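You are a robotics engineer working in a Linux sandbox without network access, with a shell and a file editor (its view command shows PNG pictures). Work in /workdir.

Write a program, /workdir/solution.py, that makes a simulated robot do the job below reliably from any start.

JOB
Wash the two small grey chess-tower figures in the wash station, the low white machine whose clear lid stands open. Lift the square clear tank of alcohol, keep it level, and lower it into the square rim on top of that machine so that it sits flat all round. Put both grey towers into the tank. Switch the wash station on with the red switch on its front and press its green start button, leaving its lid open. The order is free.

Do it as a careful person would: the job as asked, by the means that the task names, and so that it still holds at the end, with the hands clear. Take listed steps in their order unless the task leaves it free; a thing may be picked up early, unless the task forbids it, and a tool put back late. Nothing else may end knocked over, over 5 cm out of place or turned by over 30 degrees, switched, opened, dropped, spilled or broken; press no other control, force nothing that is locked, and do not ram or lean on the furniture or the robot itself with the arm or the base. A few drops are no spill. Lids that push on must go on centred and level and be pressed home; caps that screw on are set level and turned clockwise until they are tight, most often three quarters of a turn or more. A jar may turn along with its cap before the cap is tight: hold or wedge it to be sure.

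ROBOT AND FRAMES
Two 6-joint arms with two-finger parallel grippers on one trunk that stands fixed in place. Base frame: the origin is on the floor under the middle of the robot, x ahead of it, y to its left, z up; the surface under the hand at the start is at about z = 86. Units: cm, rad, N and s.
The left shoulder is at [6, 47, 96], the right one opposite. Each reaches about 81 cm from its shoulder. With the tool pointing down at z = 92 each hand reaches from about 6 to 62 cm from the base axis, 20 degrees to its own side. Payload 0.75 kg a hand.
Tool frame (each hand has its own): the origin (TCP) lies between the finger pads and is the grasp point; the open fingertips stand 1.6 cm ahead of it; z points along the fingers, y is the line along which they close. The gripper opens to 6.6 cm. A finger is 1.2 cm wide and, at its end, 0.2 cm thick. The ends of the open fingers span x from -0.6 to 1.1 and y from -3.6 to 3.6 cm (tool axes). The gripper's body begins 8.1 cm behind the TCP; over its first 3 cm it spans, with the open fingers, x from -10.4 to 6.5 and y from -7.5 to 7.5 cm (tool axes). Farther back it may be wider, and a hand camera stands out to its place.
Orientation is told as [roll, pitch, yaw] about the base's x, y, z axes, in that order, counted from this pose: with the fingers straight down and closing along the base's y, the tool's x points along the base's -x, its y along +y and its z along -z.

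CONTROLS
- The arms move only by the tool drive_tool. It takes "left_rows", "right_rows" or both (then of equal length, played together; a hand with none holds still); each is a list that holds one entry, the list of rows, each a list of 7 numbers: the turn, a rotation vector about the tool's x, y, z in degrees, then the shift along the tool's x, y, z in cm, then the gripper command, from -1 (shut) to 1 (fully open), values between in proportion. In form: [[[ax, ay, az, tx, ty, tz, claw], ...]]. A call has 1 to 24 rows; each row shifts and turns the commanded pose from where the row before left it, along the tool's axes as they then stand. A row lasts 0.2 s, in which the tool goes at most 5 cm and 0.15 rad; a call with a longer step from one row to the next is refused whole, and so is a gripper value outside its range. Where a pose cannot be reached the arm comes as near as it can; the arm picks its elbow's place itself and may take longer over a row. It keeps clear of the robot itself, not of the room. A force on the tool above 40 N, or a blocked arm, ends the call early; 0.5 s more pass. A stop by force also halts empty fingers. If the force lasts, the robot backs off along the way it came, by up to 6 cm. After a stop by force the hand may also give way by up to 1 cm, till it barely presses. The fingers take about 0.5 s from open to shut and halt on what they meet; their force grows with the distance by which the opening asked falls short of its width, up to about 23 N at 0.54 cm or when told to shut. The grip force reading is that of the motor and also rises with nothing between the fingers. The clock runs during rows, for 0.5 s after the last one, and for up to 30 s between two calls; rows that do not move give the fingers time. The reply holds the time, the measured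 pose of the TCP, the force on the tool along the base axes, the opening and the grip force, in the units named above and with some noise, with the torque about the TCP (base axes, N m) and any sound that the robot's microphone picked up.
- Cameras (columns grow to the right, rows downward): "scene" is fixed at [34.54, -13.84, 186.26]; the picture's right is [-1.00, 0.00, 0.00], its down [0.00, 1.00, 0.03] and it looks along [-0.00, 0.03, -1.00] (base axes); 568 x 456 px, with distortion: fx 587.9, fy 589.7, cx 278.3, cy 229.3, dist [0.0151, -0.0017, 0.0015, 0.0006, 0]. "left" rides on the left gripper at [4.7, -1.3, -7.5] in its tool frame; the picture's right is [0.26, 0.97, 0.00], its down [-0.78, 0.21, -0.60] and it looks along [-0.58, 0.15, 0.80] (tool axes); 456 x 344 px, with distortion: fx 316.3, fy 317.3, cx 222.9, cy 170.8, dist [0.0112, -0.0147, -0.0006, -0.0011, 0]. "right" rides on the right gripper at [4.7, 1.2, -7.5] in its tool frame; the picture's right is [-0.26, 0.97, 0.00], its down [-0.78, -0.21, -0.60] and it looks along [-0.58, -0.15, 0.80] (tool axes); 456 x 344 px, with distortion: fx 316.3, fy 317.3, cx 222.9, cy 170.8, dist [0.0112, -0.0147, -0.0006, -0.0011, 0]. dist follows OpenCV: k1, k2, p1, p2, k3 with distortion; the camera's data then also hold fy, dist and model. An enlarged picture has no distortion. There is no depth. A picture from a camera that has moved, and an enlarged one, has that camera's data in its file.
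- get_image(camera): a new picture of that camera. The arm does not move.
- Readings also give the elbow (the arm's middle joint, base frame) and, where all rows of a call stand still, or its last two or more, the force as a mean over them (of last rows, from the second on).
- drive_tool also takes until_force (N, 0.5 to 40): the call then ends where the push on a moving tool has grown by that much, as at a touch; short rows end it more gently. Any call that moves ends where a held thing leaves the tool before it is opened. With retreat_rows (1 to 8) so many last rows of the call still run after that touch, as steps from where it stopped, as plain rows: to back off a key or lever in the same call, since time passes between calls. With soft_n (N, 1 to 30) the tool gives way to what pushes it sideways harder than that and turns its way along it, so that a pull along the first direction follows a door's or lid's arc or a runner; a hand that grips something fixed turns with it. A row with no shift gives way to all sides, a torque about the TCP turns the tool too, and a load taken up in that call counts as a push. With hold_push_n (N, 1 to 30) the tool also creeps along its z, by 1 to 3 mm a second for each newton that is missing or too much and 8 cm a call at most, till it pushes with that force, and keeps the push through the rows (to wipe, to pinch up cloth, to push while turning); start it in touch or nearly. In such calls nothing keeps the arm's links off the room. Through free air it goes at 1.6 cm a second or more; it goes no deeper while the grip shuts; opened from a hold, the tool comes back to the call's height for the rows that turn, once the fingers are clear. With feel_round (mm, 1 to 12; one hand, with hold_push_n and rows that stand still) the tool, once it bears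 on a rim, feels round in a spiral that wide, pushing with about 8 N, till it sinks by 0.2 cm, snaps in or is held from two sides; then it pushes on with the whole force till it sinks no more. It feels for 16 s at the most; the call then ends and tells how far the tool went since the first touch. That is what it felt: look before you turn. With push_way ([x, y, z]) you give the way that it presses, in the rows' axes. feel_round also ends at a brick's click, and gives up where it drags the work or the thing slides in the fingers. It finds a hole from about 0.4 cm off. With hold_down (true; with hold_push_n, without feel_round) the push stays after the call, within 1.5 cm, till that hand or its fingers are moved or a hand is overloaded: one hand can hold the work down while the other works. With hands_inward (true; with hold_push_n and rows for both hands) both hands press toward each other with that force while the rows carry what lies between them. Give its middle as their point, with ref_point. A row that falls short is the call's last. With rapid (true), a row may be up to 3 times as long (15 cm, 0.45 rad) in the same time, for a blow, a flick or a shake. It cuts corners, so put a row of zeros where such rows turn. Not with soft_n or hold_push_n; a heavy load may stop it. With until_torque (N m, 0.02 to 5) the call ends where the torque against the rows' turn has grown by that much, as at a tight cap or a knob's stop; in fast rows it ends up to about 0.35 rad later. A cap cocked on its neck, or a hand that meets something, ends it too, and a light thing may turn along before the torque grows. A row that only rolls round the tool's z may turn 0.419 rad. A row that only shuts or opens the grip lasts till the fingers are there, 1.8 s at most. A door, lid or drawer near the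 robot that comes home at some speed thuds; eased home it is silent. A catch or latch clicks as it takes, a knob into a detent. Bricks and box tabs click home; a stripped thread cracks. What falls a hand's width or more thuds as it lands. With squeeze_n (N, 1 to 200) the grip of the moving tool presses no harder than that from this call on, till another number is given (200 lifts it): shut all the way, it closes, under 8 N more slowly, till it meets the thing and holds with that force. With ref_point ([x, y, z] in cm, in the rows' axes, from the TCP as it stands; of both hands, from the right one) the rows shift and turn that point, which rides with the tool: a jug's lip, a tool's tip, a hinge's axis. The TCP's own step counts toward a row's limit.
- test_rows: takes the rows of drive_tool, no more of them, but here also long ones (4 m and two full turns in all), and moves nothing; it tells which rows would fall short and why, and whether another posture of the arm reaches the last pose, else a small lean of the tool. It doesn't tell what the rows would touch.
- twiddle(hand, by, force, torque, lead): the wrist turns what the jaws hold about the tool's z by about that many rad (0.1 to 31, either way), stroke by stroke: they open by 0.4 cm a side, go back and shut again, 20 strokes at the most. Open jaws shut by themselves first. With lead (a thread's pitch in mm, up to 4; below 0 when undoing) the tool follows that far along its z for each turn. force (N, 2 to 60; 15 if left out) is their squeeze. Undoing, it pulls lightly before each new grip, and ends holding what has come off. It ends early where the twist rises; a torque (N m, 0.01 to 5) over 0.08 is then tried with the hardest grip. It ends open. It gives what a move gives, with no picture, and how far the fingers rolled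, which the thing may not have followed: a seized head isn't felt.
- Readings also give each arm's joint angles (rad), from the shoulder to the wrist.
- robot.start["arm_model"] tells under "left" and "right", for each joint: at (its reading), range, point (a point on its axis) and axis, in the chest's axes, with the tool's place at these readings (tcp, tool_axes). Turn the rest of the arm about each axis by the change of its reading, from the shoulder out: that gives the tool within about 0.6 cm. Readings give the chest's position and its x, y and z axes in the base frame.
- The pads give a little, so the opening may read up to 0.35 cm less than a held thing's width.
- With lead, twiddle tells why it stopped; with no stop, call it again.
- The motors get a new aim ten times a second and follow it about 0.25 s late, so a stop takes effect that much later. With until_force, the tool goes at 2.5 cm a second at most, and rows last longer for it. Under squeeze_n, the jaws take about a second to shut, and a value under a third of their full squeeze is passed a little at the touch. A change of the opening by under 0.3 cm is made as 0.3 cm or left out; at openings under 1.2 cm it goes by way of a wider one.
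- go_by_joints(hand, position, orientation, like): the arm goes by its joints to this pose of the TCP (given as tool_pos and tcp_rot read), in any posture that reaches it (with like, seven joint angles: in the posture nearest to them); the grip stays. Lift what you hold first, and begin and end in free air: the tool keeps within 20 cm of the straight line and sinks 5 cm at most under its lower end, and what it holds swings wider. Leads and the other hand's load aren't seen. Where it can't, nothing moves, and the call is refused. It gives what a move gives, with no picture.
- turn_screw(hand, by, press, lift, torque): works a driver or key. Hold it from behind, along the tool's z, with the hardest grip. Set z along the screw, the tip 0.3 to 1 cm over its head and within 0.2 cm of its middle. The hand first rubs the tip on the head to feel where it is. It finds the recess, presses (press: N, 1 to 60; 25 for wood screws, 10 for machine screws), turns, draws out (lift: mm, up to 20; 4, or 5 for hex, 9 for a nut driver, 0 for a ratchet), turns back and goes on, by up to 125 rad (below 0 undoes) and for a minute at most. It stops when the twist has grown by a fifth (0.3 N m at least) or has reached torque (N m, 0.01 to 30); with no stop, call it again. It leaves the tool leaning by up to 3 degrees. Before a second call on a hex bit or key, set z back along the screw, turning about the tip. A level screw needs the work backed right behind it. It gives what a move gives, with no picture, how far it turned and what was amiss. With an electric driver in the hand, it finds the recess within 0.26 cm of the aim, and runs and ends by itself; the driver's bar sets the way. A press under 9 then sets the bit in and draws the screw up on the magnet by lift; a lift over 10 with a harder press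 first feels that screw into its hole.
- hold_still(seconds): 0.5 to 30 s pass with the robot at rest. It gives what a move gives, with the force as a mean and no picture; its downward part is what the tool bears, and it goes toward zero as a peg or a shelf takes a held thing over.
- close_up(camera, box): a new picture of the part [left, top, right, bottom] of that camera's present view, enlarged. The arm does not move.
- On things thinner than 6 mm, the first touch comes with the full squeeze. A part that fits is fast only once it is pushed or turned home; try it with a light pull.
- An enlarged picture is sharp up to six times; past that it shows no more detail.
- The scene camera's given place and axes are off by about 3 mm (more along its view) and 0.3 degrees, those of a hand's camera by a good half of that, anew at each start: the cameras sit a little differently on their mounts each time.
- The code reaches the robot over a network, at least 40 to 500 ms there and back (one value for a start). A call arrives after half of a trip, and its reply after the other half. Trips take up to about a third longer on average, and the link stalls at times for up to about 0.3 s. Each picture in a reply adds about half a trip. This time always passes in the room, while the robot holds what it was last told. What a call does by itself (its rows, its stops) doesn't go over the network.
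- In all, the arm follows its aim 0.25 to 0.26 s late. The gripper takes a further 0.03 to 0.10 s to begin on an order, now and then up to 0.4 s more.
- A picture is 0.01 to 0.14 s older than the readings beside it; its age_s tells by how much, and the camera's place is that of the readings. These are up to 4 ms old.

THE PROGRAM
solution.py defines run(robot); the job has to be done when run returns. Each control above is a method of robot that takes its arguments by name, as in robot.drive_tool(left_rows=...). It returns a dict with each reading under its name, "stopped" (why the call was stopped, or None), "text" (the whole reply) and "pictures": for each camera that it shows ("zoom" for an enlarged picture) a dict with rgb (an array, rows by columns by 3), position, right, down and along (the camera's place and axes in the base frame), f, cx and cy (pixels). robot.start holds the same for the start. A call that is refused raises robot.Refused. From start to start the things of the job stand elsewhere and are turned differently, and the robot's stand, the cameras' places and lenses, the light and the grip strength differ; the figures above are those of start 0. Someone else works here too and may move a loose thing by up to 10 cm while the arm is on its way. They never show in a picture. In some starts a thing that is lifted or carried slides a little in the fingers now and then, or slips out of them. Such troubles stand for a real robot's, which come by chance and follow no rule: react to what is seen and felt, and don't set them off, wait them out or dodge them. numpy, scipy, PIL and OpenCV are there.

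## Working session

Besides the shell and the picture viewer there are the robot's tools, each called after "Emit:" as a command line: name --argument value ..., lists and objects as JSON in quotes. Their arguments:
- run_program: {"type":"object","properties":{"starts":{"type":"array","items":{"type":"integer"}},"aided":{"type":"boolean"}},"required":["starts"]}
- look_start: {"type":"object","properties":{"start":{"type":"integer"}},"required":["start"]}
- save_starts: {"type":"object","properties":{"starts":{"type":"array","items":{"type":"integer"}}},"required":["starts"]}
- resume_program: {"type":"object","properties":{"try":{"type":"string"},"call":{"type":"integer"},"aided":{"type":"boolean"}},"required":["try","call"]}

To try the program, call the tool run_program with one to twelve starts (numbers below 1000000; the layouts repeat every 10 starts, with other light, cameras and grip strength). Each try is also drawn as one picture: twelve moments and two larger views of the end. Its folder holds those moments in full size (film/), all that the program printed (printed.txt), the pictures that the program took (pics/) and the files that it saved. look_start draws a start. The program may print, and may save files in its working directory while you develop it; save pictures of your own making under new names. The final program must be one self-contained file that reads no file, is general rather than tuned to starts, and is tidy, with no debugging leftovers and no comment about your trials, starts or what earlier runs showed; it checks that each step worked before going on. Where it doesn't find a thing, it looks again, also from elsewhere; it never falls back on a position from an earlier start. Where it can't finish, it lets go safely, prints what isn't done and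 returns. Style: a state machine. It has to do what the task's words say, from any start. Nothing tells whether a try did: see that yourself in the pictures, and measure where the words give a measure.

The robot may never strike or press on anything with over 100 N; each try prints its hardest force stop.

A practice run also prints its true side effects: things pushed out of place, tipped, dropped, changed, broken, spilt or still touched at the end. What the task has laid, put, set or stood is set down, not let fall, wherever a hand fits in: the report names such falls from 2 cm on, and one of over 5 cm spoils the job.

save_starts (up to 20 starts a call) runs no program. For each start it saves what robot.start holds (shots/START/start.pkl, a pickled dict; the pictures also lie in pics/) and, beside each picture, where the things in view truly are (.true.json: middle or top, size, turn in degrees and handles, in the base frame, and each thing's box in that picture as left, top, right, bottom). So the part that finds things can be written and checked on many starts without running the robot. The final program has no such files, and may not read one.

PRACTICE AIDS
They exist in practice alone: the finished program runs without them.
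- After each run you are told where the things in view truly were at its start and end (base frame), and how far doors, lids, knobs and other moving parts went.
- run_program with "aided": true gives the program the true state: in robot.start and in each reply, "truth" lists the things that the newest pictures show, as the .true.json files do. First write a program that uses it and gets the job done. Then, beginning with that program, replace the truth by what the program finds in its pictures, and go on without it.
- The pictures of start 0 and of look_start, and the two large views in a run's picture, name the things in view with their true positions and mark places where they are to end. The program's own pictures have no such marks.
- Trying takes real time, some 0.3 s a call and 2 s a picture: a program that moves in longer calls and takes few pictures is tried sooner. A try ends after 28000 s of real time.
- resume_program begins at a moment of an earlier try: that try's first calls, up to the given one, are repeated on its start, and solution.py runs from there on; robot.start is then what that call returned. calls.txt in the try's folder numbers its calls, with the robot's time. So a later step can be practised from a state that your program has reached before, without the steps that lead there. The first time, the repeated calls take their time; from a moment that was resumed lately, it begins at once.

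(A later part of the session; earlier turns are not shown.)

```bash
cd /workdir/dev; cat p_arm.py p_room.py p_scene.py
```

```text
# ---------------------------------------------------------------- the arms

DOWN = np.diag([-1.0, 1.0, -1.0])
JOINTS = [0, 1, 3, 4, 5, 6]
FULL_GAP, FINGERTIP = 6.6, 1.6
HAND_PARTS = [Box(Pose(), (-3.0, -7.5, -11.0), (3.0, 7.5, -8.1)),      # the fingers' rail
              Box(Pose(), (-10.4, -2.5, -13.0), (-3.0, 2.5, -8.1)),    # the bracket
              Box(Pose(), (3.0, -2.5, -10.0), (6.5, 2.5, -7.0))]       # the camera
HAND_SKIN = np.vstack([part.skin(2.6) for part in HAND_PARTS])
LINK_RADIUS = 3.8
JOINT_PLAY = np.array([0.002, 0.013, 0.005, 0, 0.004, 0])       # rad by which friction holds each joint back
NOTHING = np.zeros((0, 3))


class Trouble(Exception):
    """A step could not be done as planned."""


def finger_points(gap, side):
    """Points on the edges of one finger (tool axes); it tapers from the rail to its tip."""
    s, x, y = grid(np.linspace(0, 1, 7), (-1, 1), (0, 1)).T
    return np.c_[0.25 * (1 - s) + x * (0.8 + 1.2 * s), side * (gap / 2 + y * (0.3 + 3.7 * s)), FINGERTIP - 8.6 * s]


def hide_fingers(view, tool, gap):
    """Masks the fingers in a picture of their own hand's camera."""
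    for side in (1, -1):
        points = finger_points(gap, side)
        view.hide(tool(np.vstack([points[points[:, 2] > -5], (1.5, side * (gap / 2 + 6), -1.5)])), 0.03 * view.f[0])


class Chain:
    """The kinematics of one arm: waist, shoulder, elbow and a three-joint wrist."""

    def __init__(self, start, side):
        model = start["arm_model"][side]
        chest = Pose(start["chest position"], Rotation.from_matrix(np.array(start["chest axes"]).T).as_matrix())
        self.rest = np.array(model["at"])[JOINTS]
        self.low, self.high = np.array(model["range"])[JOINTS].T
        self.points = chest(np.array(model["point"])[JOINTS])
        self.axes = unit(np.array(model["axis"])[JOINTS] @ chest.R.T)
        self.tool = chest @ Pose(model["tcp"], Rotation.from_matrix(np.array(model["tool_axes"]).T).as_matrix())
        self.shoulder, self.elbow, self.wrist = self.points[[1, 2, 4]]
        self.upper, self.fore = np.linalg.norm([self.elbow - self.shoulder, self.wrist - self.elbow], axis=1)

    def links(self, q):
        """How each link has moved from where the model shows it."""
        frames = [Pose()]
        for k, (point, axis) in enumerate(zip(self.points, self.axes)):
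            W = turn(axis * (q[..., k, None] - self.rest[k]))
            frames.append(frames[-1] @ Pose(point - W @ point, W))
        return frames[1:]

    def forward(self, q):
        return self.links(q)[-1] @ self.tool

    def bones(self, q):
        """Points along the middle of the links, from the shoulder to the hand."""
        links = self.links(q)
        return np.concatenate([links[1](np.linspace(self.shoulder, self.elbow, 6)),
                               links[2](np.linspace(self.elbow, self.wrist, 11)),
                               links[5](np.linspace(self.wrist, self.tool(-12 * Z), 4))], -2)

    def span(self, pose):
        """From the shoulder to the wrist."""
        return pose(self.tool.inv()(self.wrist)) - self.shoulder

    def slack(self, pose):
        """How far the arm is from being stretched straight."""
        return self.upper + self.fore - np.linalg.norm(self.span(pose), axis=-1)

    def bends(self, span):
        a, b, d = self.upper, self.fore, np.linalg.norm(span, axis=-1)
        at_shoulder = np.arccos(np.clip((a * a + d * d - b * b) / (2 * a * d), -1, 1))
        at_elbow = np.arccos(np.clip((a * a + b * b - d * d) / (2 * a * b), -1, 1))
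        heading, rise = np.arctan2(span[..., 1], span[..., 0]), np.arcsin(span[..., 2] / d)
        return np.stack([self.axes[0, 2] * heading, -rise - at_shoulder, -at_elbow], -1)

    def solve(self, pose):
        """Joint angles for a pose, with the elbow up."""
        q = np.broadcast_to(self.rest, pose.p.shape[:-1] + (6,)).copy()
        q[..., :3] += self.bends(self.span(pose)) - self.bends(self.wrist - self.shoulder)
        roll, pitch = self.axes[3:5]
        basis = np.c_[roll, pitch, np.cross(roll, pitch)]
        M = basis.T @ (self.links(q)[2].inv() @ pose @ self.tool.inv()).R @ turn(pitch * self.rest[4]) @ basis
        q[..., 3] += np.arctan2(M[..., 1, 0], -M[..., 2, 0])
        q[..., 4] = np.arccos(np.clip(M[..., 0, 0], -1, 1))
        q[..., 5] += np.arctan2(M[..., 0, 1], M[..., 0, 2])
        return wrapped(q, 2 * np.pi)

    def leeway(self, q):
        """How far (rad) the joints are from their ends, and the wrist from being straight."""
        return np.minimum(np.minimum(q - self.low, self.high - q).min(-1), q[..., 4] - 0.3)


def between(a, b, step, degrees):
    """Evenly spaced poses after a, up to b."""
    d = b.minus(a)
    n = int(max(1, np.ceil(np.linalg.norm(d[:3]) / step), np.ceil(np.degrees(np.linalg.norm(d[3:])) / degrees)))
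    return [a.nudged(d * k / n) for k in range(1, n + 1)]


class Drift:
    """The nudge from the motors' reading of the tool to its true pose, learnt from sightings: a Gaussian process
    over the arm's postures, made of offsets in the joints, the base and the tool, of sag, and of a local rest."""

    JOINT_DOUBT = np.radians([1, 1, 1.5, 4, 3, 2.5])
    LOCAL_DOUBT = np.diag(spread_of(0.35, 0.35, 1.2, 1.2) ** 2)
    LEAST_DOUBT = np.diag(spread_of(0.15, 0.15, 0.5, 0.5) ** 2)

    def __init__(self, chain):
        self.chain = chain
        self.postures, self.errors, self.doubts = [], [], []

    def causes(self, q):
        """A column for each cause: the nudge that a likely amount of it makes."""
        links = self.chain.links(q)
        tool = links[-1] @ self.chain.tool
        columns = []
        for link, point, axis, doubt in zip(links, self.chain.points, self.chain.axes, self.JOINT_DOUBT):
            axis = link.R @ axis
            columns.append(doubt * np.concatenate([np.cross(axis, tool.p - link(point)), axis], -1))
        columns += [0.5 * column * column[..., 2:3] for column in columns[1:3]]
        shifts = [1.0 * axis + 0 * tool.p for axis in (X, Y, Z)] + [0.4 * tool.R[..., k] for k in range(3)]
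        return np.stack(columns + [np.concatenate([shift, 0 * shift], -1) for shift in shifts], -1)

    def kinship(self, q):
        """The covariance of the error at q with those at the postures of the sightings."""
        apart = (q[..., None, :] - self.postures)[..., :5] / 0.45
        local = np.exp(-0.5 * (apart ** 2).sum(-1))[..., None, :, None] * self.LOCAL_DOUBT[:, None]
        return self.causes(q) @ self.seen_causes.T + local.reshape(*q.shape, -1)

    def learn(self, q, error, doubt):
        self.postures.append(q)
        self.errors.append(error)
        self.doubts.append(doubt + self.LEAST_DOUBT)
        postures = np.array(self.postures)
        self.seen_causes = np.vstack(self.causes(postures))
        covariance = np.vstack(self.kinship(postures)) + block_diag(*self.doubts)
        self.weights = np.linalg.solve(covariance, np.hstack(self.errors))

    def at(self, q):
        return self.kinship(q) @ self.weights if self.postures else 0 * q


class Arm:
    """One arm. Its methods take true poses in the base frame. reading, aim and command are in the motors' terms;
    the command leads the aim by the joints' play."""

    def __init__(self, robot, side, room):
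        self.robot, self.side, self.room = robot, side, room
        self.chain = Chain(robot.start, side)
        self.drift = Drift(self.chain)
        self.opening = FULL_GAP
        self.load = NOTHING
        self.take(robot.start)
        self.aim, self.command, self.way = self.reading, self.reading, np.zeros(6)
        self.camera = View(robot.start["pictures"][side])
        self.camera.pose = self.reading.inv() @ self.camera.pose

    def take(self, reply):
        turned = Rotation.from_euler("xyz", reply[self.side + "_tcp_rot"]).as_matrix()
        self.reading = Pose(reply[self.side + "_tool_pos"], turned @ DOWN)
        self.q = np.array(reply[self.side + "_joint angles"])[JOINTS]
        self.gap = reply[self.side + "_finger_gap"]
        self.heard = str(reply.get("heard", ""))

    @property
    def pose(self):
        return self.reading.nudged(self.drift.at(self.q))

    def posture(self, poses):
        return self.chain.solve(poses.nudged(-self.drift.at(self.chain.solve(poses))))

    def look(self, points=None):
        """A picture of the hand's camera, enlarged round the points if there are any."""
        pose = self.pose
        view = photo(self.robot, self.side, None if points is None else self.camera.box_round(pose.inv()(points)))
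        view.pose = pose @ self.reading.inv() @ view.pose
        hide_fingers(view, pose, self.gap)
        return view

    def looking(self, eye, target, pixel=(225, 150)):
        """The tool's pose that puts the camera at eye, with the target at that pixel."""
        toward = unit(target - eye)
        R = Rotation.align_vectors([toward, unit(np.cross(Z, toward))], [self.camera.rays(pixel), Y], [np.inf, 1])[0]
        return Pose(eye - R.apply(self.camera.pose.p), R.as_matrix())

    def learn(self, known, fit):
        """Learns the drift from a fit, made about the TCP, of a thing whose pose is known."""
        self.drift.learn(self.q, (known @ fit.pose.inv() @ self.pose).minus(self.reading), fit.doubt)

    def hide(self, view):
        """Masks the arm in another camera's picture."""
        pose, bones = self.pose, self.chain.bones(self.q)
        for part in [part.corners() for part in HAND_PARTS] + [finger_points(self.gap, side) for side in (1, -1)]:
            view.hide(pose(part), 0.8 * view.scale_at(pose.p))
        for ends in zip(bones, bones[1:]):
            view.hide((np.array(ends)[:, None] + 4.5 * np.r_[np.eye(3), -np.eye(3)]).reshape(-1, 3))

    def clearance(self, q, gap=None, ignore=()):
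        """The least distance of the arm, the hand and its load from the room's things."""
        gap = max(self.opening, self.gap) if gap is None else gap
        error = self.drift.at(q)
        points = np.vstack([HAND_SKIN, finger_points(gap, 1), finger_points(gap, -1), self.load])
        hand = self.room.distance(self.chain.forward(q).nudged(error)(points), ignore).min(-1)
        links = self.room.distance(self.chain.bones(q) + 0.7 * error[..., None, :3], ignore).min(-1)
        return np.minimum(hand, links - LINK_RADIUS)

    def rows_to(self, aim):
        q = self.chain.solve(aim)
        self.way = np.clip(self.way + wrapped(q - self.chain.solve(self.aim), 2 * np.pi) / 0.001, -1, 1)
        self.aim = aim
        lead = self.chain.forward(q + JOINT_PLAY * self.way).minus(self.chain.forward(q))
        claw = float(np.clip(2 * self.opening / FULL_GAP - 1, -1, 1))
        rows = []
        for command in between(self.command, aim.nudged(lead), 4.8, 8.4):
            step, self.command = self.command.inv() @ command, command
            rows.append([*np.degrees(rotvec_of(step.R)).tolist(), *step.p.tolist(), claw])
        return rows

    def drive(self, aims):
        """Goes through the aims. Tells whether it got to the last."""
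        rows = [row for aim in aims for row in self.rows_to(aim)]
        for first in range(0, len(rows), 24):
            reply = self.robot.drive_tool(**{self.side + "_rows": [rows[first:first + 24]]})
            self.take(reply)
            if reply["stopped"] or "out of reach" in reply["text"]:
                self.aim, self.command, self.way = self.reading, self.reading, np.zeros(6)
                self.take(self.robot.hold_still(seconds=0.5))
                return False
        return True

    def push(self, nudge, step=1.0, degrees=3.0):
        """Moves the command on a straight line, by a nudge or a shift."""
        nudge = np.r_[nudge, np.zeros(6 - len(nudge))]
        return self.drive(between(self.aim, self.aim.nudged(nudge), step, degrees))

    def miss(self, goal):
        return np.linalg.norm(goal.minus(self.pose) * [1, 1, 0.7, 10, 10, 10])

    def reach(self, goal, within=0.2, tries=4, **pace):
        """Goes straight to goal and makes up for the soft joints' lag. Tells whether it came near."""
        for _ in range(tries):
            if self.miss(goal) < within or not self.push(goal.minus(self.pose), **pace):
                break
        return self.miss(goal) < max(0.8, 2 * within)

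    def back_off(self, distance):
        self.push(-distance * self.pose.R[:, 2], 1.5)

    def set_fingers(self, opening):
        self.opening = opening
        self.drive([self.aim] * 3)

    def route(self, goal):
        """Joint angles along the flattest arc to goal that keeps clear of the room."""
        a, b = self.chain.solve(self.aim), self.posture(goal)
        s = np.linspace(0, 1, 33)[:, None]
        bows = grid((0, -0.3, 0.3), (0, -0.15, -0.3, -0.5, -0.8), (0, -0.3, 0.3, 0.6), (0,), (0, -0.5), (0,))
        ends = self.clearance(np.array([a, b]))
        wanted = np.minimum(3.0, np.minimum(ends[0] + 8 * s[:, 0], ends[1] + 8 * (1 - s[:, 0])) - 0.2)
        best, best_spare = None, -np.inf
        for bow in sorted(bows, key=np.linalg.norm):
            q = np.clip(a + (b - a) * s + bow * np.sin(np.pi * s), self.chain.low + 0.03, self.chain.high - 0.03)
            slack = self.chain.slack(self.chain.forward(q))
            if slack.min() < min(slack[0], slack[-1], 8) - 0.5:
                continue
            spare = (self.clearance(q) - wanted).min()
            if spare > best_spare:
                best, best_spare = q, spare
            if spare >= 0:
                break
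        if best_spare < -1.5:
            raise Trouble(f"the {self.side} arm has no free way")
        return best

    def travel(self, goal):
        """Goes to goal through free air."""
        for _ in range(3):
            aims, last = [], self.aim
            poses = self.chain.forward(self.route(goal))
            for k in range(1, 33):
                ahead = poses[min(k + 1, 32)].minus(last)
                if k == 32 or np.linalg.norm(ahead[:3]) > 3.0 or np.linalg.norm(ahead[3:]) > 0.13:
                    aims += between(last, poses[k], 3.0, 7.5)
                    last = poses[k]
            if self.drive(aims):
                return
        raise Trouble(f"the {self.side} arm is held up on its way")


# ---------------------------------------------------------------- the room

TABLE = 86.0
TANK_HALF, TANK_HEIGHT, TANK_GRID = 6.5, 10.0, 2.55
TANK = Box(Pose(), (-TANK_HALF, -TANK_HALF, 0), (TANK_HALF, TANK_HALF, TANK_HEIGHT))
TOWER = Box(Pose(), (-1.4, -1.4, 0), (1.4, 1.4, 5.3))


class Room:
    """The things that the arms keep clear of, as named lists of boxes above the table."""

    def __init__(self):
        self.things = {}

    def distance(self, points, ignore=()):
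        least = points[..., 2] - (-np.inf if "table" in ignore else TABLE)
        for name, boxes in self.things.items():
            for box in boxes * (name not in ignore):
                least = np.minimum(least, box.distance(points))
        return least

    def height_above(self, points):
        """How far the points can sink before one of them meets something."""
        drops = np.arange(0, 60, 0.25)
        return drops[(self.distance(points - drops[:, None, None] * Z).min(1) < 0).argmax()]

    def hide(self, view, *names):
        for name in names:
            for box in self.things.get(name, []):
                view.hide(box.corners())


def station_boxes(station):
    """The body, the rim and the controls."""
    return [Box(station, (-BODY_HALF, -BODY_HALF, -BODY_HEIGHT), (BODY_HALF, BODY_HALF, 0)),
            Box(station, (-RIM_OUT, -RIM_OUT, 0), (RIM_OUT, RIM_OUT, RIM_HEIGHT)),
            Box(station, (-12.4, -9, -4), (-BODY_HALF, 9, -2))]


def lid_boxes(station):
    return [Box(station, (BODY_HALF, -BODY_HALF, -BODY_HEIGHT), (25, BODY_HALF, 24))]


def machine_boxes(body):
    """The body, the handle and the controls."""
    return [body, Box(body.pose, (-14, -4.5, 9.5), (-10, 4.5, 15.5)), Box(body.pose, (-12.4, -9.5, 2), (-10, 9.5, 4.2))]


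def tank_boxes(tank):
    """The four walls."""
    return [Box(tank @ Pose(R=about(Z, 90 * k)), (TANK_HALF - 0.3, -TANK_HALF, 0), TANK.high) for k in range(4)]


# ---------------------------------------------------------------- finding things on the table

TOWER_PROFILE = [(0, 1.7), (0.6, 1.72), (1.1, 1.22), (3.6, 1.0), (4.1, 1.42), (4.7, 1.42), (4.75, 1.3), (5.25, 1.3)]
LYING = Pose((-2.4, 0, 1.65), about(Y, 93.5))
LIQUID_LEVEL, LIQUID_HALF = 7.15, 6.33
MACHINE_HALF = 10.3
PRINTER = Box(Pose(), (-MACHINE_HALF, -MACHINE_HALF, 0.5), (MACHINE_HALF, MACHINE_HALF, 30))
CHAMBER = Box(Pose(), PRINTER.low, (MACHINE_HALF, MACHINE_HALF, 20))
REACHED_X, REACHED_Y = (15, 80), (-60, 60)


def ring(radius, z, count=32):
    angles = np.linspace(0, 2 * np.pi, count, endpoint=False)
    return np.c_[radius * np.cos(angles), radius * np.sin(angles), np.full(count, z)]


def square(half, z, count=7):
    """Points round a square."""
    side = np.c_[np.linspace(-half, half, count, endpoint=False), np.full(count, half), np.full(count, z)]
    return np.vstack(Pose(R=about(Z, np.arange(4) * 90))(side))


def places(xs, ys, z, yaws=(0,)):
    """Level poses on a grid."""
    x, y, yaw = grid(xs, ys, yaws).T
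    return Pose(np.c_[x, y, np.full(len(x), z)], about(Z, yaw))


def mean_at(view, image, poses, points, unseen):
    """For each pose: the mean of image over the points; those out of sight count as unseen."""
    pixels = view.pixels((view.pose.inv() @ poses)(points))
    return np.where(view.sees(pixels), view.sample(image, pixels), unseen).mean(-1)


def peaks(points, mark, least, apart, most):
    """The points with the highest marks, the best first, that lie well apart."""
    found, mark = [], mark.copy()
    while mark.max() > least and len(found) < most:
        found.append(points[mark.argmax()])
        mark[np.linalg.norm(points - found[-1], axis=1) < apart] = 0
    return found


def warmth(view, sigma=0.8):
    """How much redder than blue: high on wood, low on all that is grey or white."""
    soft = blurred(view.rgb, sigma)
    return np.log((soft[..., 0] + 8) / (soft[..., 2] + 8))


def on_wood(view, warm):
    """A function that gives an image's usual value on the bare table."""
    pixels = view.project(places(np.arange(*REACHED_X), np.arange(*REACHED_Y), TABLE).p)
    pixels = pixels[view.sees(pixels)]
    values, light = view.sample(warm, pixels), view.sample(view.rgb[..., 1], pixels)
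    pixels = pixels[(values > 0.3) & (values < 0.9) & (light > np.percentile(light, 40))]
    return lambda image: np.median(view.sample(image, pixels))


def spot_station(view):
    """Roughly: the white square of the station's size."""
    blue = blurred(view.rgb[..., 2], 1.0)
    white = np.clip(blue / np.percentile(blue, 98), 0.5, 0.85)
    poses = places(np.arange(*REACHED_X, 1.5), np.arange(*REACHED_Y, 1.5), TABLE + BODY_HEIGHT, np.arange(-45, 45, 9))
    inside = np.vstack([square(9, -0.3, 6), square(4, 0, 2)])
    mark = mean_at(view, white, poses, inside, 0.65) - mean_at(view, white, poses, square(12.5, -2, 6), 0.6)
    return poses[mark.argmax()]


def table_front(view, station):
    """The x, in the station's frame, at which the bright table top ends."""
    xs = np.arange(-45, -12, 0.5)
    pixels = view.project(station(places(xs, np.arange(-30, 31), -BODY_HEIGHT).p)).reshape(len(xs), -1, 2)
    light, seen = np.log(view.sample(blurred(view.rgb[..., 0], 1.0), pixels) + 12), view.sees(pixels)
    rise = np.clip(light[3:] - light[:-3], -0.5, 0.5) * (seen[3:] & seen[:-3])
    return xs[np.flatnonzero(rise.mean(1) > 0.6 * rise.mean(1).max())[-1]] + 0.5


def find_machines(view, station, front):
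    """Boxes round the dark machines to both sides of the station: the red printer, the amber curing chamber."""
    wood = on_wood(view, warmth(view, 1.5))
    r, g, b = (level - wood(level) for level in np.log(blurred(view.rgb, 1.0) + 8).transpose(2, 0, 1))
    red, amber = (r - g > 0.35) & (g - b < 0.3), g - b > 0.55
    dark = np.float32((g < -0.6) | amber)
    boxes = []
    for side in (1, -1):
        poses = station @ places(np.arange(front + MACHINE_HALF + 4, 16, 2), side * np.arange(22, 71, 2), -BODY_HEIGHT)
        mark = mean_at(view, 3 * dark - 2, poses, CHAMBER.skin(4), 0)
        pose = poses[mark.argmax()]
        if mark.max() > 0.04:
            shape = PRINTER if mean_at(view, np.float32(red) - amber, pose, CHAMBER.skin(0.5), 0) > 0.003 else CHAMBER
            sight = Sight(view, -dark, lambda eye: outline([shape.skin(1)], eye, 120), 0.8)
            for reach, step, span in ((12, 1, 6), (1.5, 0.25, 2)):
                poses = pose @ places(*[np.arange(-reach, reach + 0.1, step)] * 2, 0)
                pose = poses[sight.contrast(pose, poses, span, 0).argmax()]
            boxes.append(Box(pose, shape.low - 0.4, shape.high + 0.4))
    return boxes


def grey_on_bright(view, soft):
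    """An image in which grey things are dark, both against wood and against white."""
    return warmth(view, soft) + 0.4 * np.log(blurred(view.rgb[..., 1], soft) + 8)


def tank_outline(eye):
    """The liquid's edges, and the feet of the walls that face the eye."""
    edges = Edges()
    for out in SIDES:
        half, facing = np.cross(Z, out) * (LIQUID_HALF - 0.7), (eye @ out - TANK_HALF) / eye[2]
        if facing > 0.2:
            edges.line(out * TANK_HALF, half, out)
        if facing < 0.6:
            edges.line(out * LIQUID_HALF + Z * LIQUID_LEVEL, half, out)
    return edges


def spot_tank(view, station, front):
    """Roughly: the grey square of the tank's size on the table."""
    warm, light = warmth(view, 1.5), blurred(view.rgb[..., 1], 1.5)
    light /= np.percentile(light, 98)
    grey = np.clip((on_wood(view, warm)(warm) - warm) / 0.25, 0, 1) * (light > 0.2) * (light < 0.8)
    poses = station @ places(np.arange(front + 4, 25), np.arange(-50, 51), -BODY_HEIGHT, np.arange(-45, 45, 15))
    poses = poses[np.abs(station.inv()(poses.p)[:, :2]).max(1) > BODY_HALF + TANK_HALF - 1]
    inside = np.vstack([square(5.2, LIQUID_LEVEL, 4), square(2.5, LIQUID_LEVEL, 2)])
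    mark = mean_at(view, grey, poses, inside, 0.4) - 0.7 * mean_at(view, grey, poses, square(8, LIQUID_LEVEL, 5), 0.3)
    return poses[mark.argmax()] if mark.max() > 0.35 else None


def fit_tank(view, guess, spread, pivot):
    """The tank on the table, by its liquid's grey against the wood."""
    cm = view.scale_at(guess(LIQUID_LEVEL * Z))
    soft = max(0.8, 0.06 * cm)
    image = grey_on_bright(view, soft)
    return best_fit([Sight(view, image, tank_outline, 0.25)], [Sight(view, image, tank_outline, 0.015 / soft)],
                    guess, spread, pivot, cm * np.array([1.6, 0.9, 0.5, 0.3]), cm * np.array([0.6, 0.4, 0.4]), 0.8, 3)


def towers_in_tank(view, tank):
    """Their feet. A tower is a solid grey patch among the wires, between which the wood shows."""
    cm = view.scale_at(tank(LIQUID_LEVEL * Z))
    disc = cv2.getStructuringElement(cv2.MORPH_ELLIPSE, (int(1.9 * cm) | 1,) * 2)
    solid = cv2.dilate(warmth(view, max(0.8, 0.1 * cm)), disc)
    points = tank(grid(*[np.arange(-5, 5.1, 0.25)] * 2, (6.5,)))
    warm = view.sample(solid, view.project(points))
    return [point - (6.5 - TANK_GRID) * Z for point in peaks(points, np.percentile(warm, 65) - warm, 0.1, 3.9, 2)]


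def tower_outline(eye):
    return outline([np.vstack([ring(r, z) for z, r in np.linspace(low, high, 4)])
                    for low, high in zip(TOWER_PROFILE, TOWER_PROFILE[1:])], eye)


def spot_towers(view, station, front):
    """Roughly, the likeliest first: the middles of small grey things on the table."""
    warm, light = warmth(view, 1.0), blurred(view.rgb[..., 1], 1.0)
    wood = on_wood(view, warm)
    grey = np.clip((wood(warm) - warm) / 0.35, 0, 1) * (light < 1.25 * wood(light))
    xs, ys = np.arange(front + 1, 20, 0.5), np.arange(-45, 45, 0.5)
    poses = station @ places(xs, ys, 2.2 - BODY_HEIGHT)
    inside = np.vstack([ring(1.0, 0, 8), ring(0.4, 0, 4)])
    mark = mean_at(view, grey, poses, inside, 0) - mean_at(view, grey, poses, ring(3.4, 0, 16), 0.1)
    return peaks(poses.p, mark, 0.45, 3.2, 5)


def fit_tower(view, guess, spread):
    cm = view.scale_at(guess.p)
    soft = max(1.0, 0.04 * cm)
    warm = warmth(view, soft)
    colour = np.dstack([warm, 0.5 * np.log(blurred(view.rgb[..., 1], soft) + 8)])
    rough, fine = [Sight(view, warm, tower_outline, 0.25)], [Sight(view, colour, tower_outline, 0.04 / soft)]
    spans, reaches = cm * np.array([1.0, 0.5, 0.25, 0.12]), cm * np.array([0.3, 0.24, 0.24])
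    return best_fit(rough, fine, guess, spread, guess(2.5 * Z), spans, reaches, 0.85, 2)


def tower_at(view, spot):
    """The fit of a tower near the spot, standing or lying, or None where the outline is not a tower's."""
    place = Pose([*spot[:2], TABLE])
    fit = fit_tower(view, place, spread_of(0.7, 0.01, 0.01, 0.01))
    if fit.share < 0.75:
        lying = [fit_tower(view, place @ Pose(R=about(Z, yaw)) @ LYING, spread_of(0.7, 0.01, 0.01, 15))
                 for yaw in range(0, 360, 45)]
        fit = max([fit] + lying, key=lambda fit: fit.share * (fit.hit.sum() > 25))
    return fit if fit.share > 0.6 and fit.hit.sum() > 25 else None


def sight_tower(view, tower):
    """The tower's pose in a near view of a hand's camera, or None."""
    fit = fit_tower(view, tower, spread_of(1.0, 0.5, 1.5, 0.01 if tower.tilt < 45 else 8))
    if fit.share < 0.5 or fit.visible.sum() < 30:
        return None
    axes = about(Z, np.degrees(fit.pose.minus(tower)[5]) * (tower.tilt > 45)) @ tower.R
    return Pose(fit.pose(3.5 * Z) - 3.5 * axes[:, 2], axes)


def hide_black(view):
    light = blurred(view.rgb.max(2), 0.7)
    view.free &= cv2.erode(np.uint8(light > 0.22 * np.percentile(light, 98)), np.ones((3, 3)))


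def changed_area(before, after, tank):
    """How many cm2 round the tank have turned from wood to grey, or back, between two views of the same camera."""
    pixels = before.project(tank(grid(*[np.arange(-9.5, 9.6, 0.5)] * 2, (LIQUID_LEVEL,))))
    for view in (before, after):
        hide_black(view)
    change = np.abs(before.sample(warmth(before, 2.0) - warmth(after, 2.0), pixels))
    return 0.25 * ((change > 0.18) & before.sees(pixels) & after.sees(pixels)).sum()
```

```bash
cd /workdir/dev; cat p_tank.py p_panel.py p_plan.py
```

```text
# ---------------------------------------------------------------- the tank over the rim

RIM_WALL = Box(Pose(), (RIM_IN, -RIM_OUT, 0), (RIM_OUT, RIM_OUT, RIM_HEIGHT))
TANK_ROUND = 0.75
FULL_LEVEL = 7.35       # of the liquid, with the towers in it


def on_liquid(pose):
    """The level frame in which the liquid's surface keeps its place."""
    return Pose(pose(LIQUID_LEVEL * Z) - LIQUID_LEVEL * Z, about(Z, pose.yaw))


def far_liquid_edges(eye):
    edges = Edges()
    for out in SIDES:
        if eye @ out < 0:
            edges.line(out * LIQUID_HALF + Z * FULL_LEVEL, np.cross(Z, out) * (LIQUID_HALF - 0.7), Z, 16)
    return edges


def tank_feet(eye):
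    """The lower edges of the walls that face the eye."""
    edges = Edges()
    for out in SIDES:
        if eye @ out > TANK_HALF + 2:
            edges.line(out * TANK_HALF, np.cross(Z, out) * (TANK_HALF - 0.8), -Z)
    return edges


def tank_uprights(eye):
    """The rounded upright edges that bound the tank's outline."""
    edges = Edges()
    for side in (1, -1):
        axes = square(TANK_HALF - TANK_ROUND, 3.6, 1)
        outs = side * unit(np.cross(Z, axes - eye))
        k = ((axes * outs).sum(1)).argmax()
        edges.line(axes[k] + TANK_ROUND * outs[k], 3.2 * Z, outs[k], 30)
    return edges


def unlike_tank(view, tank):
    """From 0 where the picture has the filled tank's grey to 1 where it differs."""
    pixels = view.project(tank(grid(*[np.linspace(-5, 5, 7)] * 2, (4, 5.5, 7))))
    pixels = pixels[view.sees(pixels)]
    light, warm = np.log(blurred(view.rgb[..., 1], 0.8) + 8), warmth(view, 1.0)
    light, warm = (image - np.median(view.sample(image, pixels)) for image in (light, warm))
    return np.clip(np.hypot(light / 0.45, warm / 0.22), 0.3, 1)


def fit_tank_over_rim(view, guess, spread):
    light = np.log(blurred(view.rgb.mean(2), 0.6) + 8)
    colour, unlike = np.dstack([blurred(light, 0.6), 1.5 * warmth(view, 1.0)]), unlike_tank(view, guess)
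    rough = [Sight(view, unlike, tank_uprights, 0.5), Sight(view, unlike, far_liquid_edges, 0.5, on_liquid)]
    fine = [Sight(view, light, tank_feet, 0.025), Sight(view, colour, tank_uprights, 0.05),
            Sight(view, colour, far_liquid_edges, 0.05, on_liquid)]
    return best_fit(rough, fine, guess, spread, guess(5 * Z), (12, 7, 4), (12, 8, 6, 4, 3, 3), 0.92)


def sight_tank_over_rim(view, station, guesses, spread, holder):
    """The tank's pose, measured against the station in the same picture, or None. The holder arm may be in the way."""
    fit = refit_station(view, station, guesses[0])
    if fit.share < 0.5:
        return None
    view.pose = station @ fit.pose.inv() @ view.pose
    holder.hide(view)
    for near_side in (90, 180):
        view.hide(station(RIM_WALL.corners() @ about(Z, near_side).T))
    best = max((fit_tank_over_rim(view, guess, spread) for guess in guesses), key=lambda fit: fit.hit.sum())
    if best.share < 0.75:
        shifts = grid((-2.2, 0, 2.2), (-2.2, 0, 2.2), (0,))
        fits = [fit_tank_over_rim(view, guesses[-1].shifted(by), 1.5 * spread) for by in shifts]
        best = max([best] + fits, key=lambda fit: fit.hit.sum() + 10 * (fit is best))
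    return best.pose if best.share > 0.55 else None


# ---------------------------------------------------------------- the station's controls

PANEL_BOTTOM = -4.4
SWITCH_OFF, SWITCH_TRAVEL = np.array([-11.6, 8.4, -2.9]), 1.4
BUTTON_FACE, BUTTON_RADIUS = np.array([-11.5, -7.9, -2.9]), 1.0
DISPLAY = Box(Pose(), (-PANEL_FRONT, -5.5, -4.2), (-PANEL_FRONT, 4.2, -1.5))
RED, GREEN = 0, 1


def panel_edges(eye):
    """Where the dark front panel meets the white body."""
    edges = Edges().line(-X * PANEL_FRONT + Z * PANEL_TOP, Y * (PANEL_HALF - 0.4), Z, 40)
    for side in (Y, -Y):
        edges.line(-X * PANEL_FRONT + side * PANEL_HALF + Z * (PANEL_TOP - 1.4), 1.1 * Z, side, 10)
    return edges


def faint_front_edges(eye):
    """The panel's foot, and the far edge of the rim's top."""
    edges = Edges().line(-X * PANEL_FRONT + Z * PANEL_BOTTOM, Y * (PANEL_HALF - 0.4), -Z, 40)
    return edges.line(-X * RIM_IN + Z * RIM_HEIGHT, Y * (RIM_IN - 0.5), -Z, 30)


def button_outline(eye):
    cap = np.vstack([ring(BUTTON_RADIUS, 0), ring(BUTTON_RADIUS, 0.7)])
    return outline([Pose(BUTTON_FACE, about(Y, 90))(cap)], eye, 30)


def tint(view, channel):
    """How much one colour channel outweighs the others."""
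    soft = np.log(blurred(view.rgb, 0.8) + 12)
    return soft[..., channel] - np.delete(soft, channel, 2).max(2)


def fit_panel(view, guess, spread, pivot):
    light = np.log(blurred(view.rgb.mean(2), 0.7) + 12)
    green = -tint(view, GREEN)
    rough = [Sight(view, light, panel_edges, 1.0), Sight(view, green, button_outline, 0.8)]
    fine = [Sight(view, light, panel_edges, 0.1), Sight(view, light, faint_front_edges, 0.03),
            Sight(view, green, button_outline, 0.04)]
    return best_fit(rough, fine, guess, spread, pivot, (14, 8, 4, 2.5), (6, 4, 3, 3), 0.85)


def on_front(view, station, image, x, ys, zs):
    """The (y, z) of those points of an upright plane at the station's front at which image is set."""
    points = grid((x,), np.arange(*ys, 0.05), np.arange(*zs, 0.05))
    return points[view.sample(np.float32(image) * view.free, view.project(station(points))) > 0.5, 1:]


def switch_slid(view, station):
    """How far the red switch stands from OFF, or None where it is not seen."""
    red = on_front(view, station, tint(view, RED) > 0.55, SWITCH_OFF[0], (5, 10.5), (-4.2, -1.5))
    return SWITCH_OFF[1] - np.median(red[:, 0]) if len(red) > 150 else None


def message(view, station):
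    """What the display says, told by where its words part. Empty where it is dark."""
    r, _, b = blurred(view.rgb, 0.8).transpose(2, 0, 1)
    lit = on_front(view, station, (b > 80) & (b > r + 15), *DISPLAY.low[:1], *zip(DISPLAY.low[1:], DISPLAY.high[1:]))
    if len(lit) < 200:
        return ""
    columns, counts = np.unique(-lit[:, 0], return_counts=True)
    columns = columns[counts > 1]
    k = np.diff(columns).argmax()
    if columns[k + 1] - columns[k] < 0.3:
        return "READY"
    return "NO TANK" if 2 * columns[k] < columns[0] + columns[-1] else "CLOSE LID"


# ---------------------------------------------------------------- choosing grasps

TOWER_HOVER, TANK_HOVER = Pose((1.7, 0, -5.5)), Pose((0, 0, -8))    # from the grasp, in the tool's axes
ROUND_TOWER, OFF_TOWER, ROUND_WALL = 5.4, 3.8, 2.8                  # openings of the fingers
WALL_GRIP = (0, 6.35, 6.5)                                          # the TCP in the tank's frame
CARRY_HEIGHT, ARRIVAL_HEIGHT, HOVER_HEIGHT = 6.2, 4.4, 2.7          # of the tank's bottom above the seat
BEYOND, DIP = 0.7, 3.0                                              # cm and degrees, for feeling into the rim
SAG = 3.0                                                           # cm by which the arm gives under the tank
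DROOP = 7.3                                                         # degrees by which the tank tips in the fingers


def leaning(heading, lean, bank=0):
    """Tool axes with the fingers pointing lean degrees off straight down toward heading, and banked sideways."""
    return about(Z, heading) @ about(X, bank) @ about(Y, -lean) @ DOWN


def comfort(arm, poses, gap, ignore=(), slack_wanted=7):
    """A mark for each pose: 0 where the arm is at ease and clear of the room, below -50 where it will not do."""
    q = arm.posture(poses)
    slack, leeway = arm.chain.slack(poses.nudged(-arm.drift.at(q))), arm.chain.leeway(q)
    mark = -0.2 * np.maximum(slack_wanted - slack, 0) ** 2 - 20 * np.maximum(0.15 - leeway, 0) - 0.3 * np.abs(q[..., 3])
    usable = (slack > 2.5) & (leeway > 0.05)
    clearance = np.full(usable.shape, -1.0)
    clearance[usable] = arm.clearance(q[usable], gap, ignore) if usable.any() else 0
    return mark - 2 * np.maximum(2.2 - clearance, 0) ** 2 - 100 * (clearance < -0.5)


def best_of(mark, what):
    if mark.max() < -50:
        raise Trouble(f"no way to {what}")
    return mark.argmax()


class Pick:
    """The best grasp of a tower that stands or lies, among these leans and banks of the hand."""

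    def __init__(self, arm, tower, leans, banks):
        if tower.tilt < 45:
            heading, lean, bank = grid(np.arange(-180, 180, 10), leans, banks).T
            poses = Pose(tower(4.5 * Z), leaning(heading, lean, bank))
        else:
            along = np.degrees(np.arctan2(tower.R[1, 2], tower.R[0, 2]))
            headings = along + grid((0, 180), (-12, 0, 12)).sum(1)
            heading, lean, bank = grid(headings, np.clip(leans, -10, 30), (0, -15, 15)).T
            poses = Pose(tower(2.5 * Z), leaning(heading, lean, bank)) @ Pose(-0.7 * Z)
        mark = np.minimum(comfort(arm, poses, ROUND_TOWER, ["table", "target"]),
                          comfort(arm, poses @ TOWER_HOVER, FULL_GAP, ["target"]))
        askew = np.abs(poses.R[:, :, 1] @ tower.R[:, 2]) * (tower.tilt > 45)
        awkward = (lean > 60) | (np.abs(bank) > 20)
        mark -= 0.02 * np.abs(lean - 5) + 0.06 * np.abs(bank) + 3 * askew + 5 * awkward
        k = mark.argmax()
        self.arm, self.mark, self.pose, self.lean, self.bank = arm, mark[k], poses[k], lean[k], bank[k]
        self.height = self.pose.p[2] - TABLE

    def over(self, spots, headings, reliefs):
        """Tool poses that set the tower on the spots, tipped by the reliefs at the most, and a mark for that."""
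        k, heading, relief = grid(np.arange(len(spots)), headings, reliefs).T
        poses = Pose(spots[k.astype(int)] + self.height * Z, leaning(heading, self.lean + relief, self.bank / 2))
        return poses, -0.06 * np.abs(relief)


def plan_relay(pick, taker, station, front):
    """Where the tower goes on the table, so that the other arm can take it."""
    spots = station(grid(np.arange(front + 3, -BODY_HALF - 4.5, 1.5), np.arange(-12, 21, 2), (-BODY_HEIGHT,)))
    poses, mark = pick.over(spots, np.arange(-110, 1, 15), (-8, 0, 8))
    heading = np.degrees(np.arctan2(*(poses.p - taker.chain.shoulder)[:, 1::-1].T))
    mark += comfort(pick.arm, poses, ROUND_TOWER, ["table"])
    mark += 2 * comfort(taker, Pose(poses.p, leaning(heading, 10)), FULL_GAP, ["table"])
    return poses[best_of(mark, "pass the tower on")]


def plan_dunk(pick, tank):
    """Where the tower goes in the tank: on the wire grid, away from the side walls by which the tank is lifted."""
    spots = tank(grid((2.8, 2.3, -2.3, -2.8), (0,), (TANK_GRID + 0.3,)))
    poses, mark = pick.over(spots, tank.yaw + np.array([0, -15, 15]), (-16, -8, 0, 8))
    mark += np.minimum(comfort(pick.arm, poses, OFF_TOWER), comfort(pick.arm, poses.shifted(10 * Z), OFF_TOWER))
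    return poses[best_of(mark + 0.02 * (poses.p - tank.p) @ tank.R[:, 0], "reach into the tank")]


def plan_wall_grip(arm, tank, station):
    """The tool's pose in the tank's frame, and the tank's pose on the seat."""
    wall, way, lean, quarter = grid(np.arange(4) * 90, (0, 180), (10, 16, 23, 30), np.arange(4) * 90).T
    grips = Pose(R=about(Z, wall)) @ Pose(WALL_GRIP, leaning(way, lean))
    seats = station @ Pose(R=about(Z, quarter))
    first, last = tank @ grips, seats @ grips
    swing = wrapped(seats.yaw - tank.yaw, 360)
    mark = np.min([comfort(arm, poses, gap, ["tank"], slack) for poses, gap, slack in (
        (first, ROUND_WALL, 9), (first @ TANK_HOVER, FULL_GAP, 6), (first.shifted(13 * Z), 0, 9),
        (last, ROUND_WALL, 10), (last.shifted(ARRIVAL_HEIGHT * Z), 0, 10))], 0)
    unwinds = np.abs(arm.posture(last)[:, 5] - arm.posture(first)[:, 5]) > 2.6
    k = best_of(mark - 0.04 * np.abs(lean - 16) - 0.004 * np.abs(swing) - 20 * unwinds, "carry the tank to the seat")
    return grips[k], seats[k]


def plan_carry(room, start, end):
    """The tank's poses from start to end, bowed toward the robot where the lid or a machine is near."""
    s = np.linspace(0, 1, 37)[:, None]
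    move = end.minus(start)
    ways = [start.nudged(move * s - bow * np.sin(np.pi * s) * np.r_[X, 0, 0, 0]) for bow in (0, 2, 4, 7)]
    spare = [min(room.distance(way(TANK.skin(2))).min(), 2.0) for way in ways]
    return ways[np.argmax(spare)]
```

```bash
cd /workdir/dev; sed -n 1,300p p_job.py
```

```text
# ---------------------------------------------------------------- the job

ATTEMPTS = 6
LOADING, SEATING = "the towers are not both in the tank", "the tank does not sit in the rim"
PARKED = {"left": Pose((20, 36, 112), leaning(-35, 10)), "right": Pose((20, -36, 112), leaning(35, 10))}
LOOKOUTS = {"left": ((22, 15, 125), (45, 5, 86)), "right": ((22, -15, 125), (45, -18, 86))}
STATION_LOOKS = {"left": ((-25, 24, 20), (0, 0, 4), (200, 210)), "right": ((-20, -14, 21), (-2, 0, 0), (225, 170))}
PANEL_LOOK = ((-32, 0, 10), (-PANEL_FRONT, 0, -2.9), (210, 68))
AT_PANEL = leaning(0, 40)
PANEL_HOVER = Pose((1, 0, -7))


def round_about(point, half):
    return Box(Pose(point), [-half] * 3, [half] * 3).corners()


class Job:
    """The state machine. A state is a method that returns the next state; Trouble leads to recover."""

    def __init__(self, robot):
        self.robot, self.room = robot, Room()
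        self.troubles = (Trouble, robot.Refused, ValueError, IndexError)    # the last two: a picture that fits nothing
        self.arms = self.left, self.right = [Arm(robot, side, self.room) for side in ("left", "right")]
        self.overview = View(robot.start["pictures"]["scene"])
        self.parts = {"the wash station is not found": self.orient,
                      LOADING: self.survey_towers,
                      SEATING: self.survey_tank,
                      "the station is not switched on": self.switch_on,
                      "the start button is not pressed": self.press_start}
        self.part, self.done, self.failures = None, set(), Counter()
        self.station = self.tank = self.front = None    # poses, and the table's front edge
        self.towers, self.tower = [], None              # those on the table, and the one to fetch
        self.pick, self.relayed = None, False           # the grasp in which a tower is held; passed on once
        self.dunked, self.lost = 0, 0                   # towers set into the tank; towers that slipped near it
        self.home = self.seat = self.grip = None        # where the tank comes from and goes to, and its grasp
        self.hold = None                                # the tank's pose in the tool's frame while it is held
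        self.droop = self.gap_limit = None              # how the grip gives under it
        self.sag = np.r_[SAG * Z, 0, 0, 0]              # how the arm gives under it, over the seat

    def run(self):
        state = self.choose
        while state:
            try:
                state = state()
            except self.troubles as trouble:
                print(f"{state.__name__}: {trouble}")
                self.failures[self.part] += 1
                state = self.finish if state == self.recover else self.recover

    # -------- states that steer

    def choose(self):
        for self.part, state in self.parts.items():
            if self.part not in self.done:
                if self.failures[self.part] < ATTEMPTS:
                    return state
                if state in (self.orient, self.switch_on):
                    break
        return self.finish

    def succeed(self):
        self.done.add(self.part)
        return self.choose

    def recover(self):
        """Puts back what a hand holds and clears the hands."""
        if self.pick:
            self.set_tower_down(self.pick.pose, 4, ROUND_TOWER)
        if self.hold:
            self.put_tank_back()
        self.park()
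        return self.choose

    def finish(self):
        for arm in self.arms:
            try:
                if len(arm.load):
                    down = -Z * self.room.height_above(arm.pose(arm.load))
                    if self.hold:
                        place = Pose(self.carried().p + down, about(Z, self.carried().yaw))
                        self.feel_tank_down(place)
                        self.let_tank_go(place)
                    else:
                        arm.push(down, 0.5)
                        self.let_go(arm, OFF_TOWER, 8 * Z)
                self.park(arm)
            except self.troubles as trouble:
                print(f"finish: {trouble}")
        undone = [part for part in self.parts if part not in self.done]
        print("Not done: " + "; ".join(undone) + "." if undone else "The job is done.")

    # -------- looking

    def park(self, *arms):
        for arm in arms or self.arms:
            if arm.miss(PARKED[arm.side]) > 5:
                if arm.clearance(arm.q) < 1.5:
                    arm.back_off(6)
                arm.opening = FULL_GAP
                arm.travel(PARKED[arm.side])

    def overhead(self, points=None):
        view = photo(self.robot, "scene", None if points is None else self.overview.box_round(points))
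        for arm in self.arms:
            arm.hide(view)
        if points is None:
            self.overview = view
        return view

    def lookouts(self):
        """Ways to picture the table: twice from above, then from each hand."""
        self.park()
        yield from [self.overhead] * 2
        for arm in self.arms:
            arm.travel(arm.looking(*np.array(LOOKOUTS[arm.side], float)))
            yield arm.look
            self.park(arm)

    def find(self, finder, what):
        for look in self.lookouts():
            if finder(look):
                return self.park()
        raise Trouble(f"{what} not in sight")

    def find_station(self, view):
        for guess in [self.station, None] if self.station else [None]:
            guess = guess or spot_station(view)
            fit = fit_station(view, guess, spread_of(1, 0.01, 0.01, 4), guess.p, view.scale_at(guess.p) / 20)
            if fit.share > 0.6 and fit.visible.sum() > 50:
                self.station = fit.pose
                self.room.things.update(station=station_boxes(fit.pose), lid=lid_boxes(fit.pose))
                return True
        return False

    def find_furniture(self, look):
        view = look()
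        if not self.find_station(view):
            return False
        self.front = table_front(view, self.station)
        self.room.things["machines"] = [box for body in find_machines(view, self.station, self.front)
                                        for box in machine_boxes(body)]
        return True

    def find_tank(self, look, view=None):
        """The tank on the table, and the towers in it."""
        view = view or look()
        self.find_station(view)
        self.room.hide(view, "station", "machines")
        guess = spot_tank(view, self.station, self.front)
        if guess is None:
            return False
        close = look(round_about(guess(5 * Z), 9))
        fit = fit_tank(close, guess, spread_of(1, 0.01, 0.01, 6), guess.p)
        if fit.share < 0.62 or fit.visible.sum() < 50:
            return False
        self.place_tank(Pose(fit.pose.p, about(Z, wrapped(fit.pose.yaw, 90))))
        inside = towers_in_tank(close, self.tank)[:self.dunked + self.lost]
        self.room.things["washing"] = [Box(Pose(foot), TOWER.low, TOWER.high) for foot in inside]
        return True

    def place_tank(self, pose):
        self.tank = pose
        self.room.things["tank"] = tank_boxes(pose)

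    def find_towers(self, look):
        """Tells whether both towers are accounted for, on the table or in the tank."""
        view = look()
        if not self.find_tank(look, view):
            return False
        missing = 2 - max(len(self.room.things["washing"]), self.dunked)
        return self.find_loose_towers(look, view, missing) or missing == 0

    def find_loose_towers(self, look, view, missing):
        """Those on the table. Beyond the number that are missing, only the plainest count."""
        view.hide(self.tank(TANK.corners()))
        self.room.things.update(target=[], towers=[])
        fits = []
        for spot in spot_towers(view, self.station, self.front):
            if self.room.distance(spot) > 0:
                close = look(round_about(spot, 4.5))
                self.room.hide(close, "station", "machines", "tank")
                fits.append(tower_at(close, spot))
        self.towers = []
        for fit in sorted(filter(None, fits), key=lambda fit: -fit.hit.sum()):
            apart = all(np.linalg.norm(fit.pose(2.5 * Z) - other(2.5 * Z)) > 2 for other in self.towers)
            if apart and (len(self.towers) < missing or fit.hit.sum() > 55):
                self.towers.append(fit.pose)
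        self.room.things["towers"] = [Box(tower, TOWER.low, TOWER.high) for tower in self.towers]
        return len(self.towers) > 0

    def look_pose(self, arm, look, shift=0 * Z):
        """look: the eye and the target in the station's frame, and the target's pixel."""
        eye, target, pixel = look
        return arm.looking(self.station(eye + shift), self.station(target), pixel)

    def face_station(self, arm, shift=0 * Z):
        arm.travel(self.look_pose(arm, STATION_LOOKS[arm.side], shift))

    def calibrate(self, arm):
        """Learns the arm's drift from a look at the station."""
        for shift in (0 * Z, 2 * Z - 2 * X):
            self.face_station(arm, shift)
            fit = fit_station(arm.look(), self.station, spread_of(0.8, 0.8, 3.5, 3.5), arm.pose.p)
            if fit.share > 0.8 and fit.visible.sum() > 80:
                return arm.learn(self.station, fit)
        raise Trouble(f"the {arm.side} camera does not make out the station")

    def hover_over_tower(self, arm, hover):
        """Brings the tool to hover, in the tower's frame, and takes the tower's pose as the hand sees it there."""
        surveyed = self.tower
        arm.travel(self.tower @ hover)
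        for _ in range(3):
            arm.reach(self.tower @ hover, 0.4)
            seen = sight_tower(arm.look(), self.tower)
            if seen is None or np.linalg.norm(seen.p - surveyed.p) > 1.6 + 0.4 * self.failures[self.part]:
                raise Trouble("the tower is not where it was")
            moved, self.tower = np.linalg.norm(seen.p - self.tower.p), seen
            if moved < 0.8:
                return
        raise Trouble("the tower does not stay in place")

    def hover_over_tank(self, hover):
        self.right.travel(hover)
        self.right.reach(hover, 0.3)
        self.check_tank()

    def check_tank(self):
        if changed_area(self.overview, self.overhead(), self.tank) > 12:
            raise Trouble("the tank is not where it was")

    # -------- finding the way about

    def orient(self):
        self.find(self.find_furniture, "the wash station is")
        self.find(self.find_towers, "the tank or the towers are")
        for arm in self.arms:
            self.calibrate(arm)
            self.park(arm)
        return self.succeed()

    # -------- the towers

    def survey_towers(self):
        self.find(self.find_towers, "the tank or a tower is")
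        if not self.towers:
            return self.succeed()
        self.towers.sort(key=lambda tower: np.linalg.norm(tower.p - self.right.chain.shoulder))
        self.tower = self.towers.pop(self.failures[self.part] // 2 % len(self.towers))
        self.room.things["target"] = [Box(self.tower, TOWER.low, TOWER.high)]
        self.room.things["towers"] = [Box(tower, TOWER.low, TOWER.high) for tower in self.towers]
        return self.fetch_tower

    def fetch_tower(self):
        pick = Pick(self.right, self.tower, (0, 10, 18), (0,))
        if pick.mark < (-8 if self.relayed else -1.5):
            other = Pick(self.left, self.tower, np.arange(-10, 71, 10), np.arange(-30, 31, 10))
            pick = (pick, other)[best_of(np.array([pick.mark, other.mark + 2]), "take the tower")]
        arm, grasp = pick.arm, self.tower.inv() @ pick.pose
        self.hover_over_tower(arm, grasp @ TOWER_HOVER)
        pick.pose = self.tower @ grasp
        arm.opening = ROUND_TOWER
        if not arm.reach(pick.pose):
            raise Trouble("the fingers do not get round the tower")
        arm.set_fingers(0)
        self.pick, arm.load = pick, arm.pose.inv()(self.tower(TOWER.corners()))
        self.room.things["target"] = []
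        self.check_tower()
        arm.push(6 * Z)
        self.check_tower()
        return self.dunk_tower if arm is self.right else self.relay_tower

    def holds_tower(self):
        return 1.4 < self.pick.arm.gap < 3.4

    def check_tower(self):
        if not self.holds_tower():
            raise Trouble("the tower is not in the fingers")

    def set_tower_down(self, pose, height, opening):
        """Tells whether the tower was still in the fingers when it stood."""
        arm = self.pick.arm
        if self.holds_tower() and arm.miss(pose) > height + 1.5:
            arm.travel(pose.shifted(height * Z))
        if self.holds_tower():
            arm.reach(pose.shifted(height * Z), 0.4)
            arm.reach(pose, 0.25, step=0.7)
        held = self.holds_tower()
        self.lost += not held and np.linalg.norm((arm.pose.p - self.tank.p)[:2]) < 12
        self.pick = None
        self.let_go(arm, opening, max(height, 6) * Z)
        return held

    def let_go(self, arm, opening, way_out):
        arm.set_fingers(opening)
        arm.load = NOTHING
        arm.push(way_out)

    def relay_tower(self):
```

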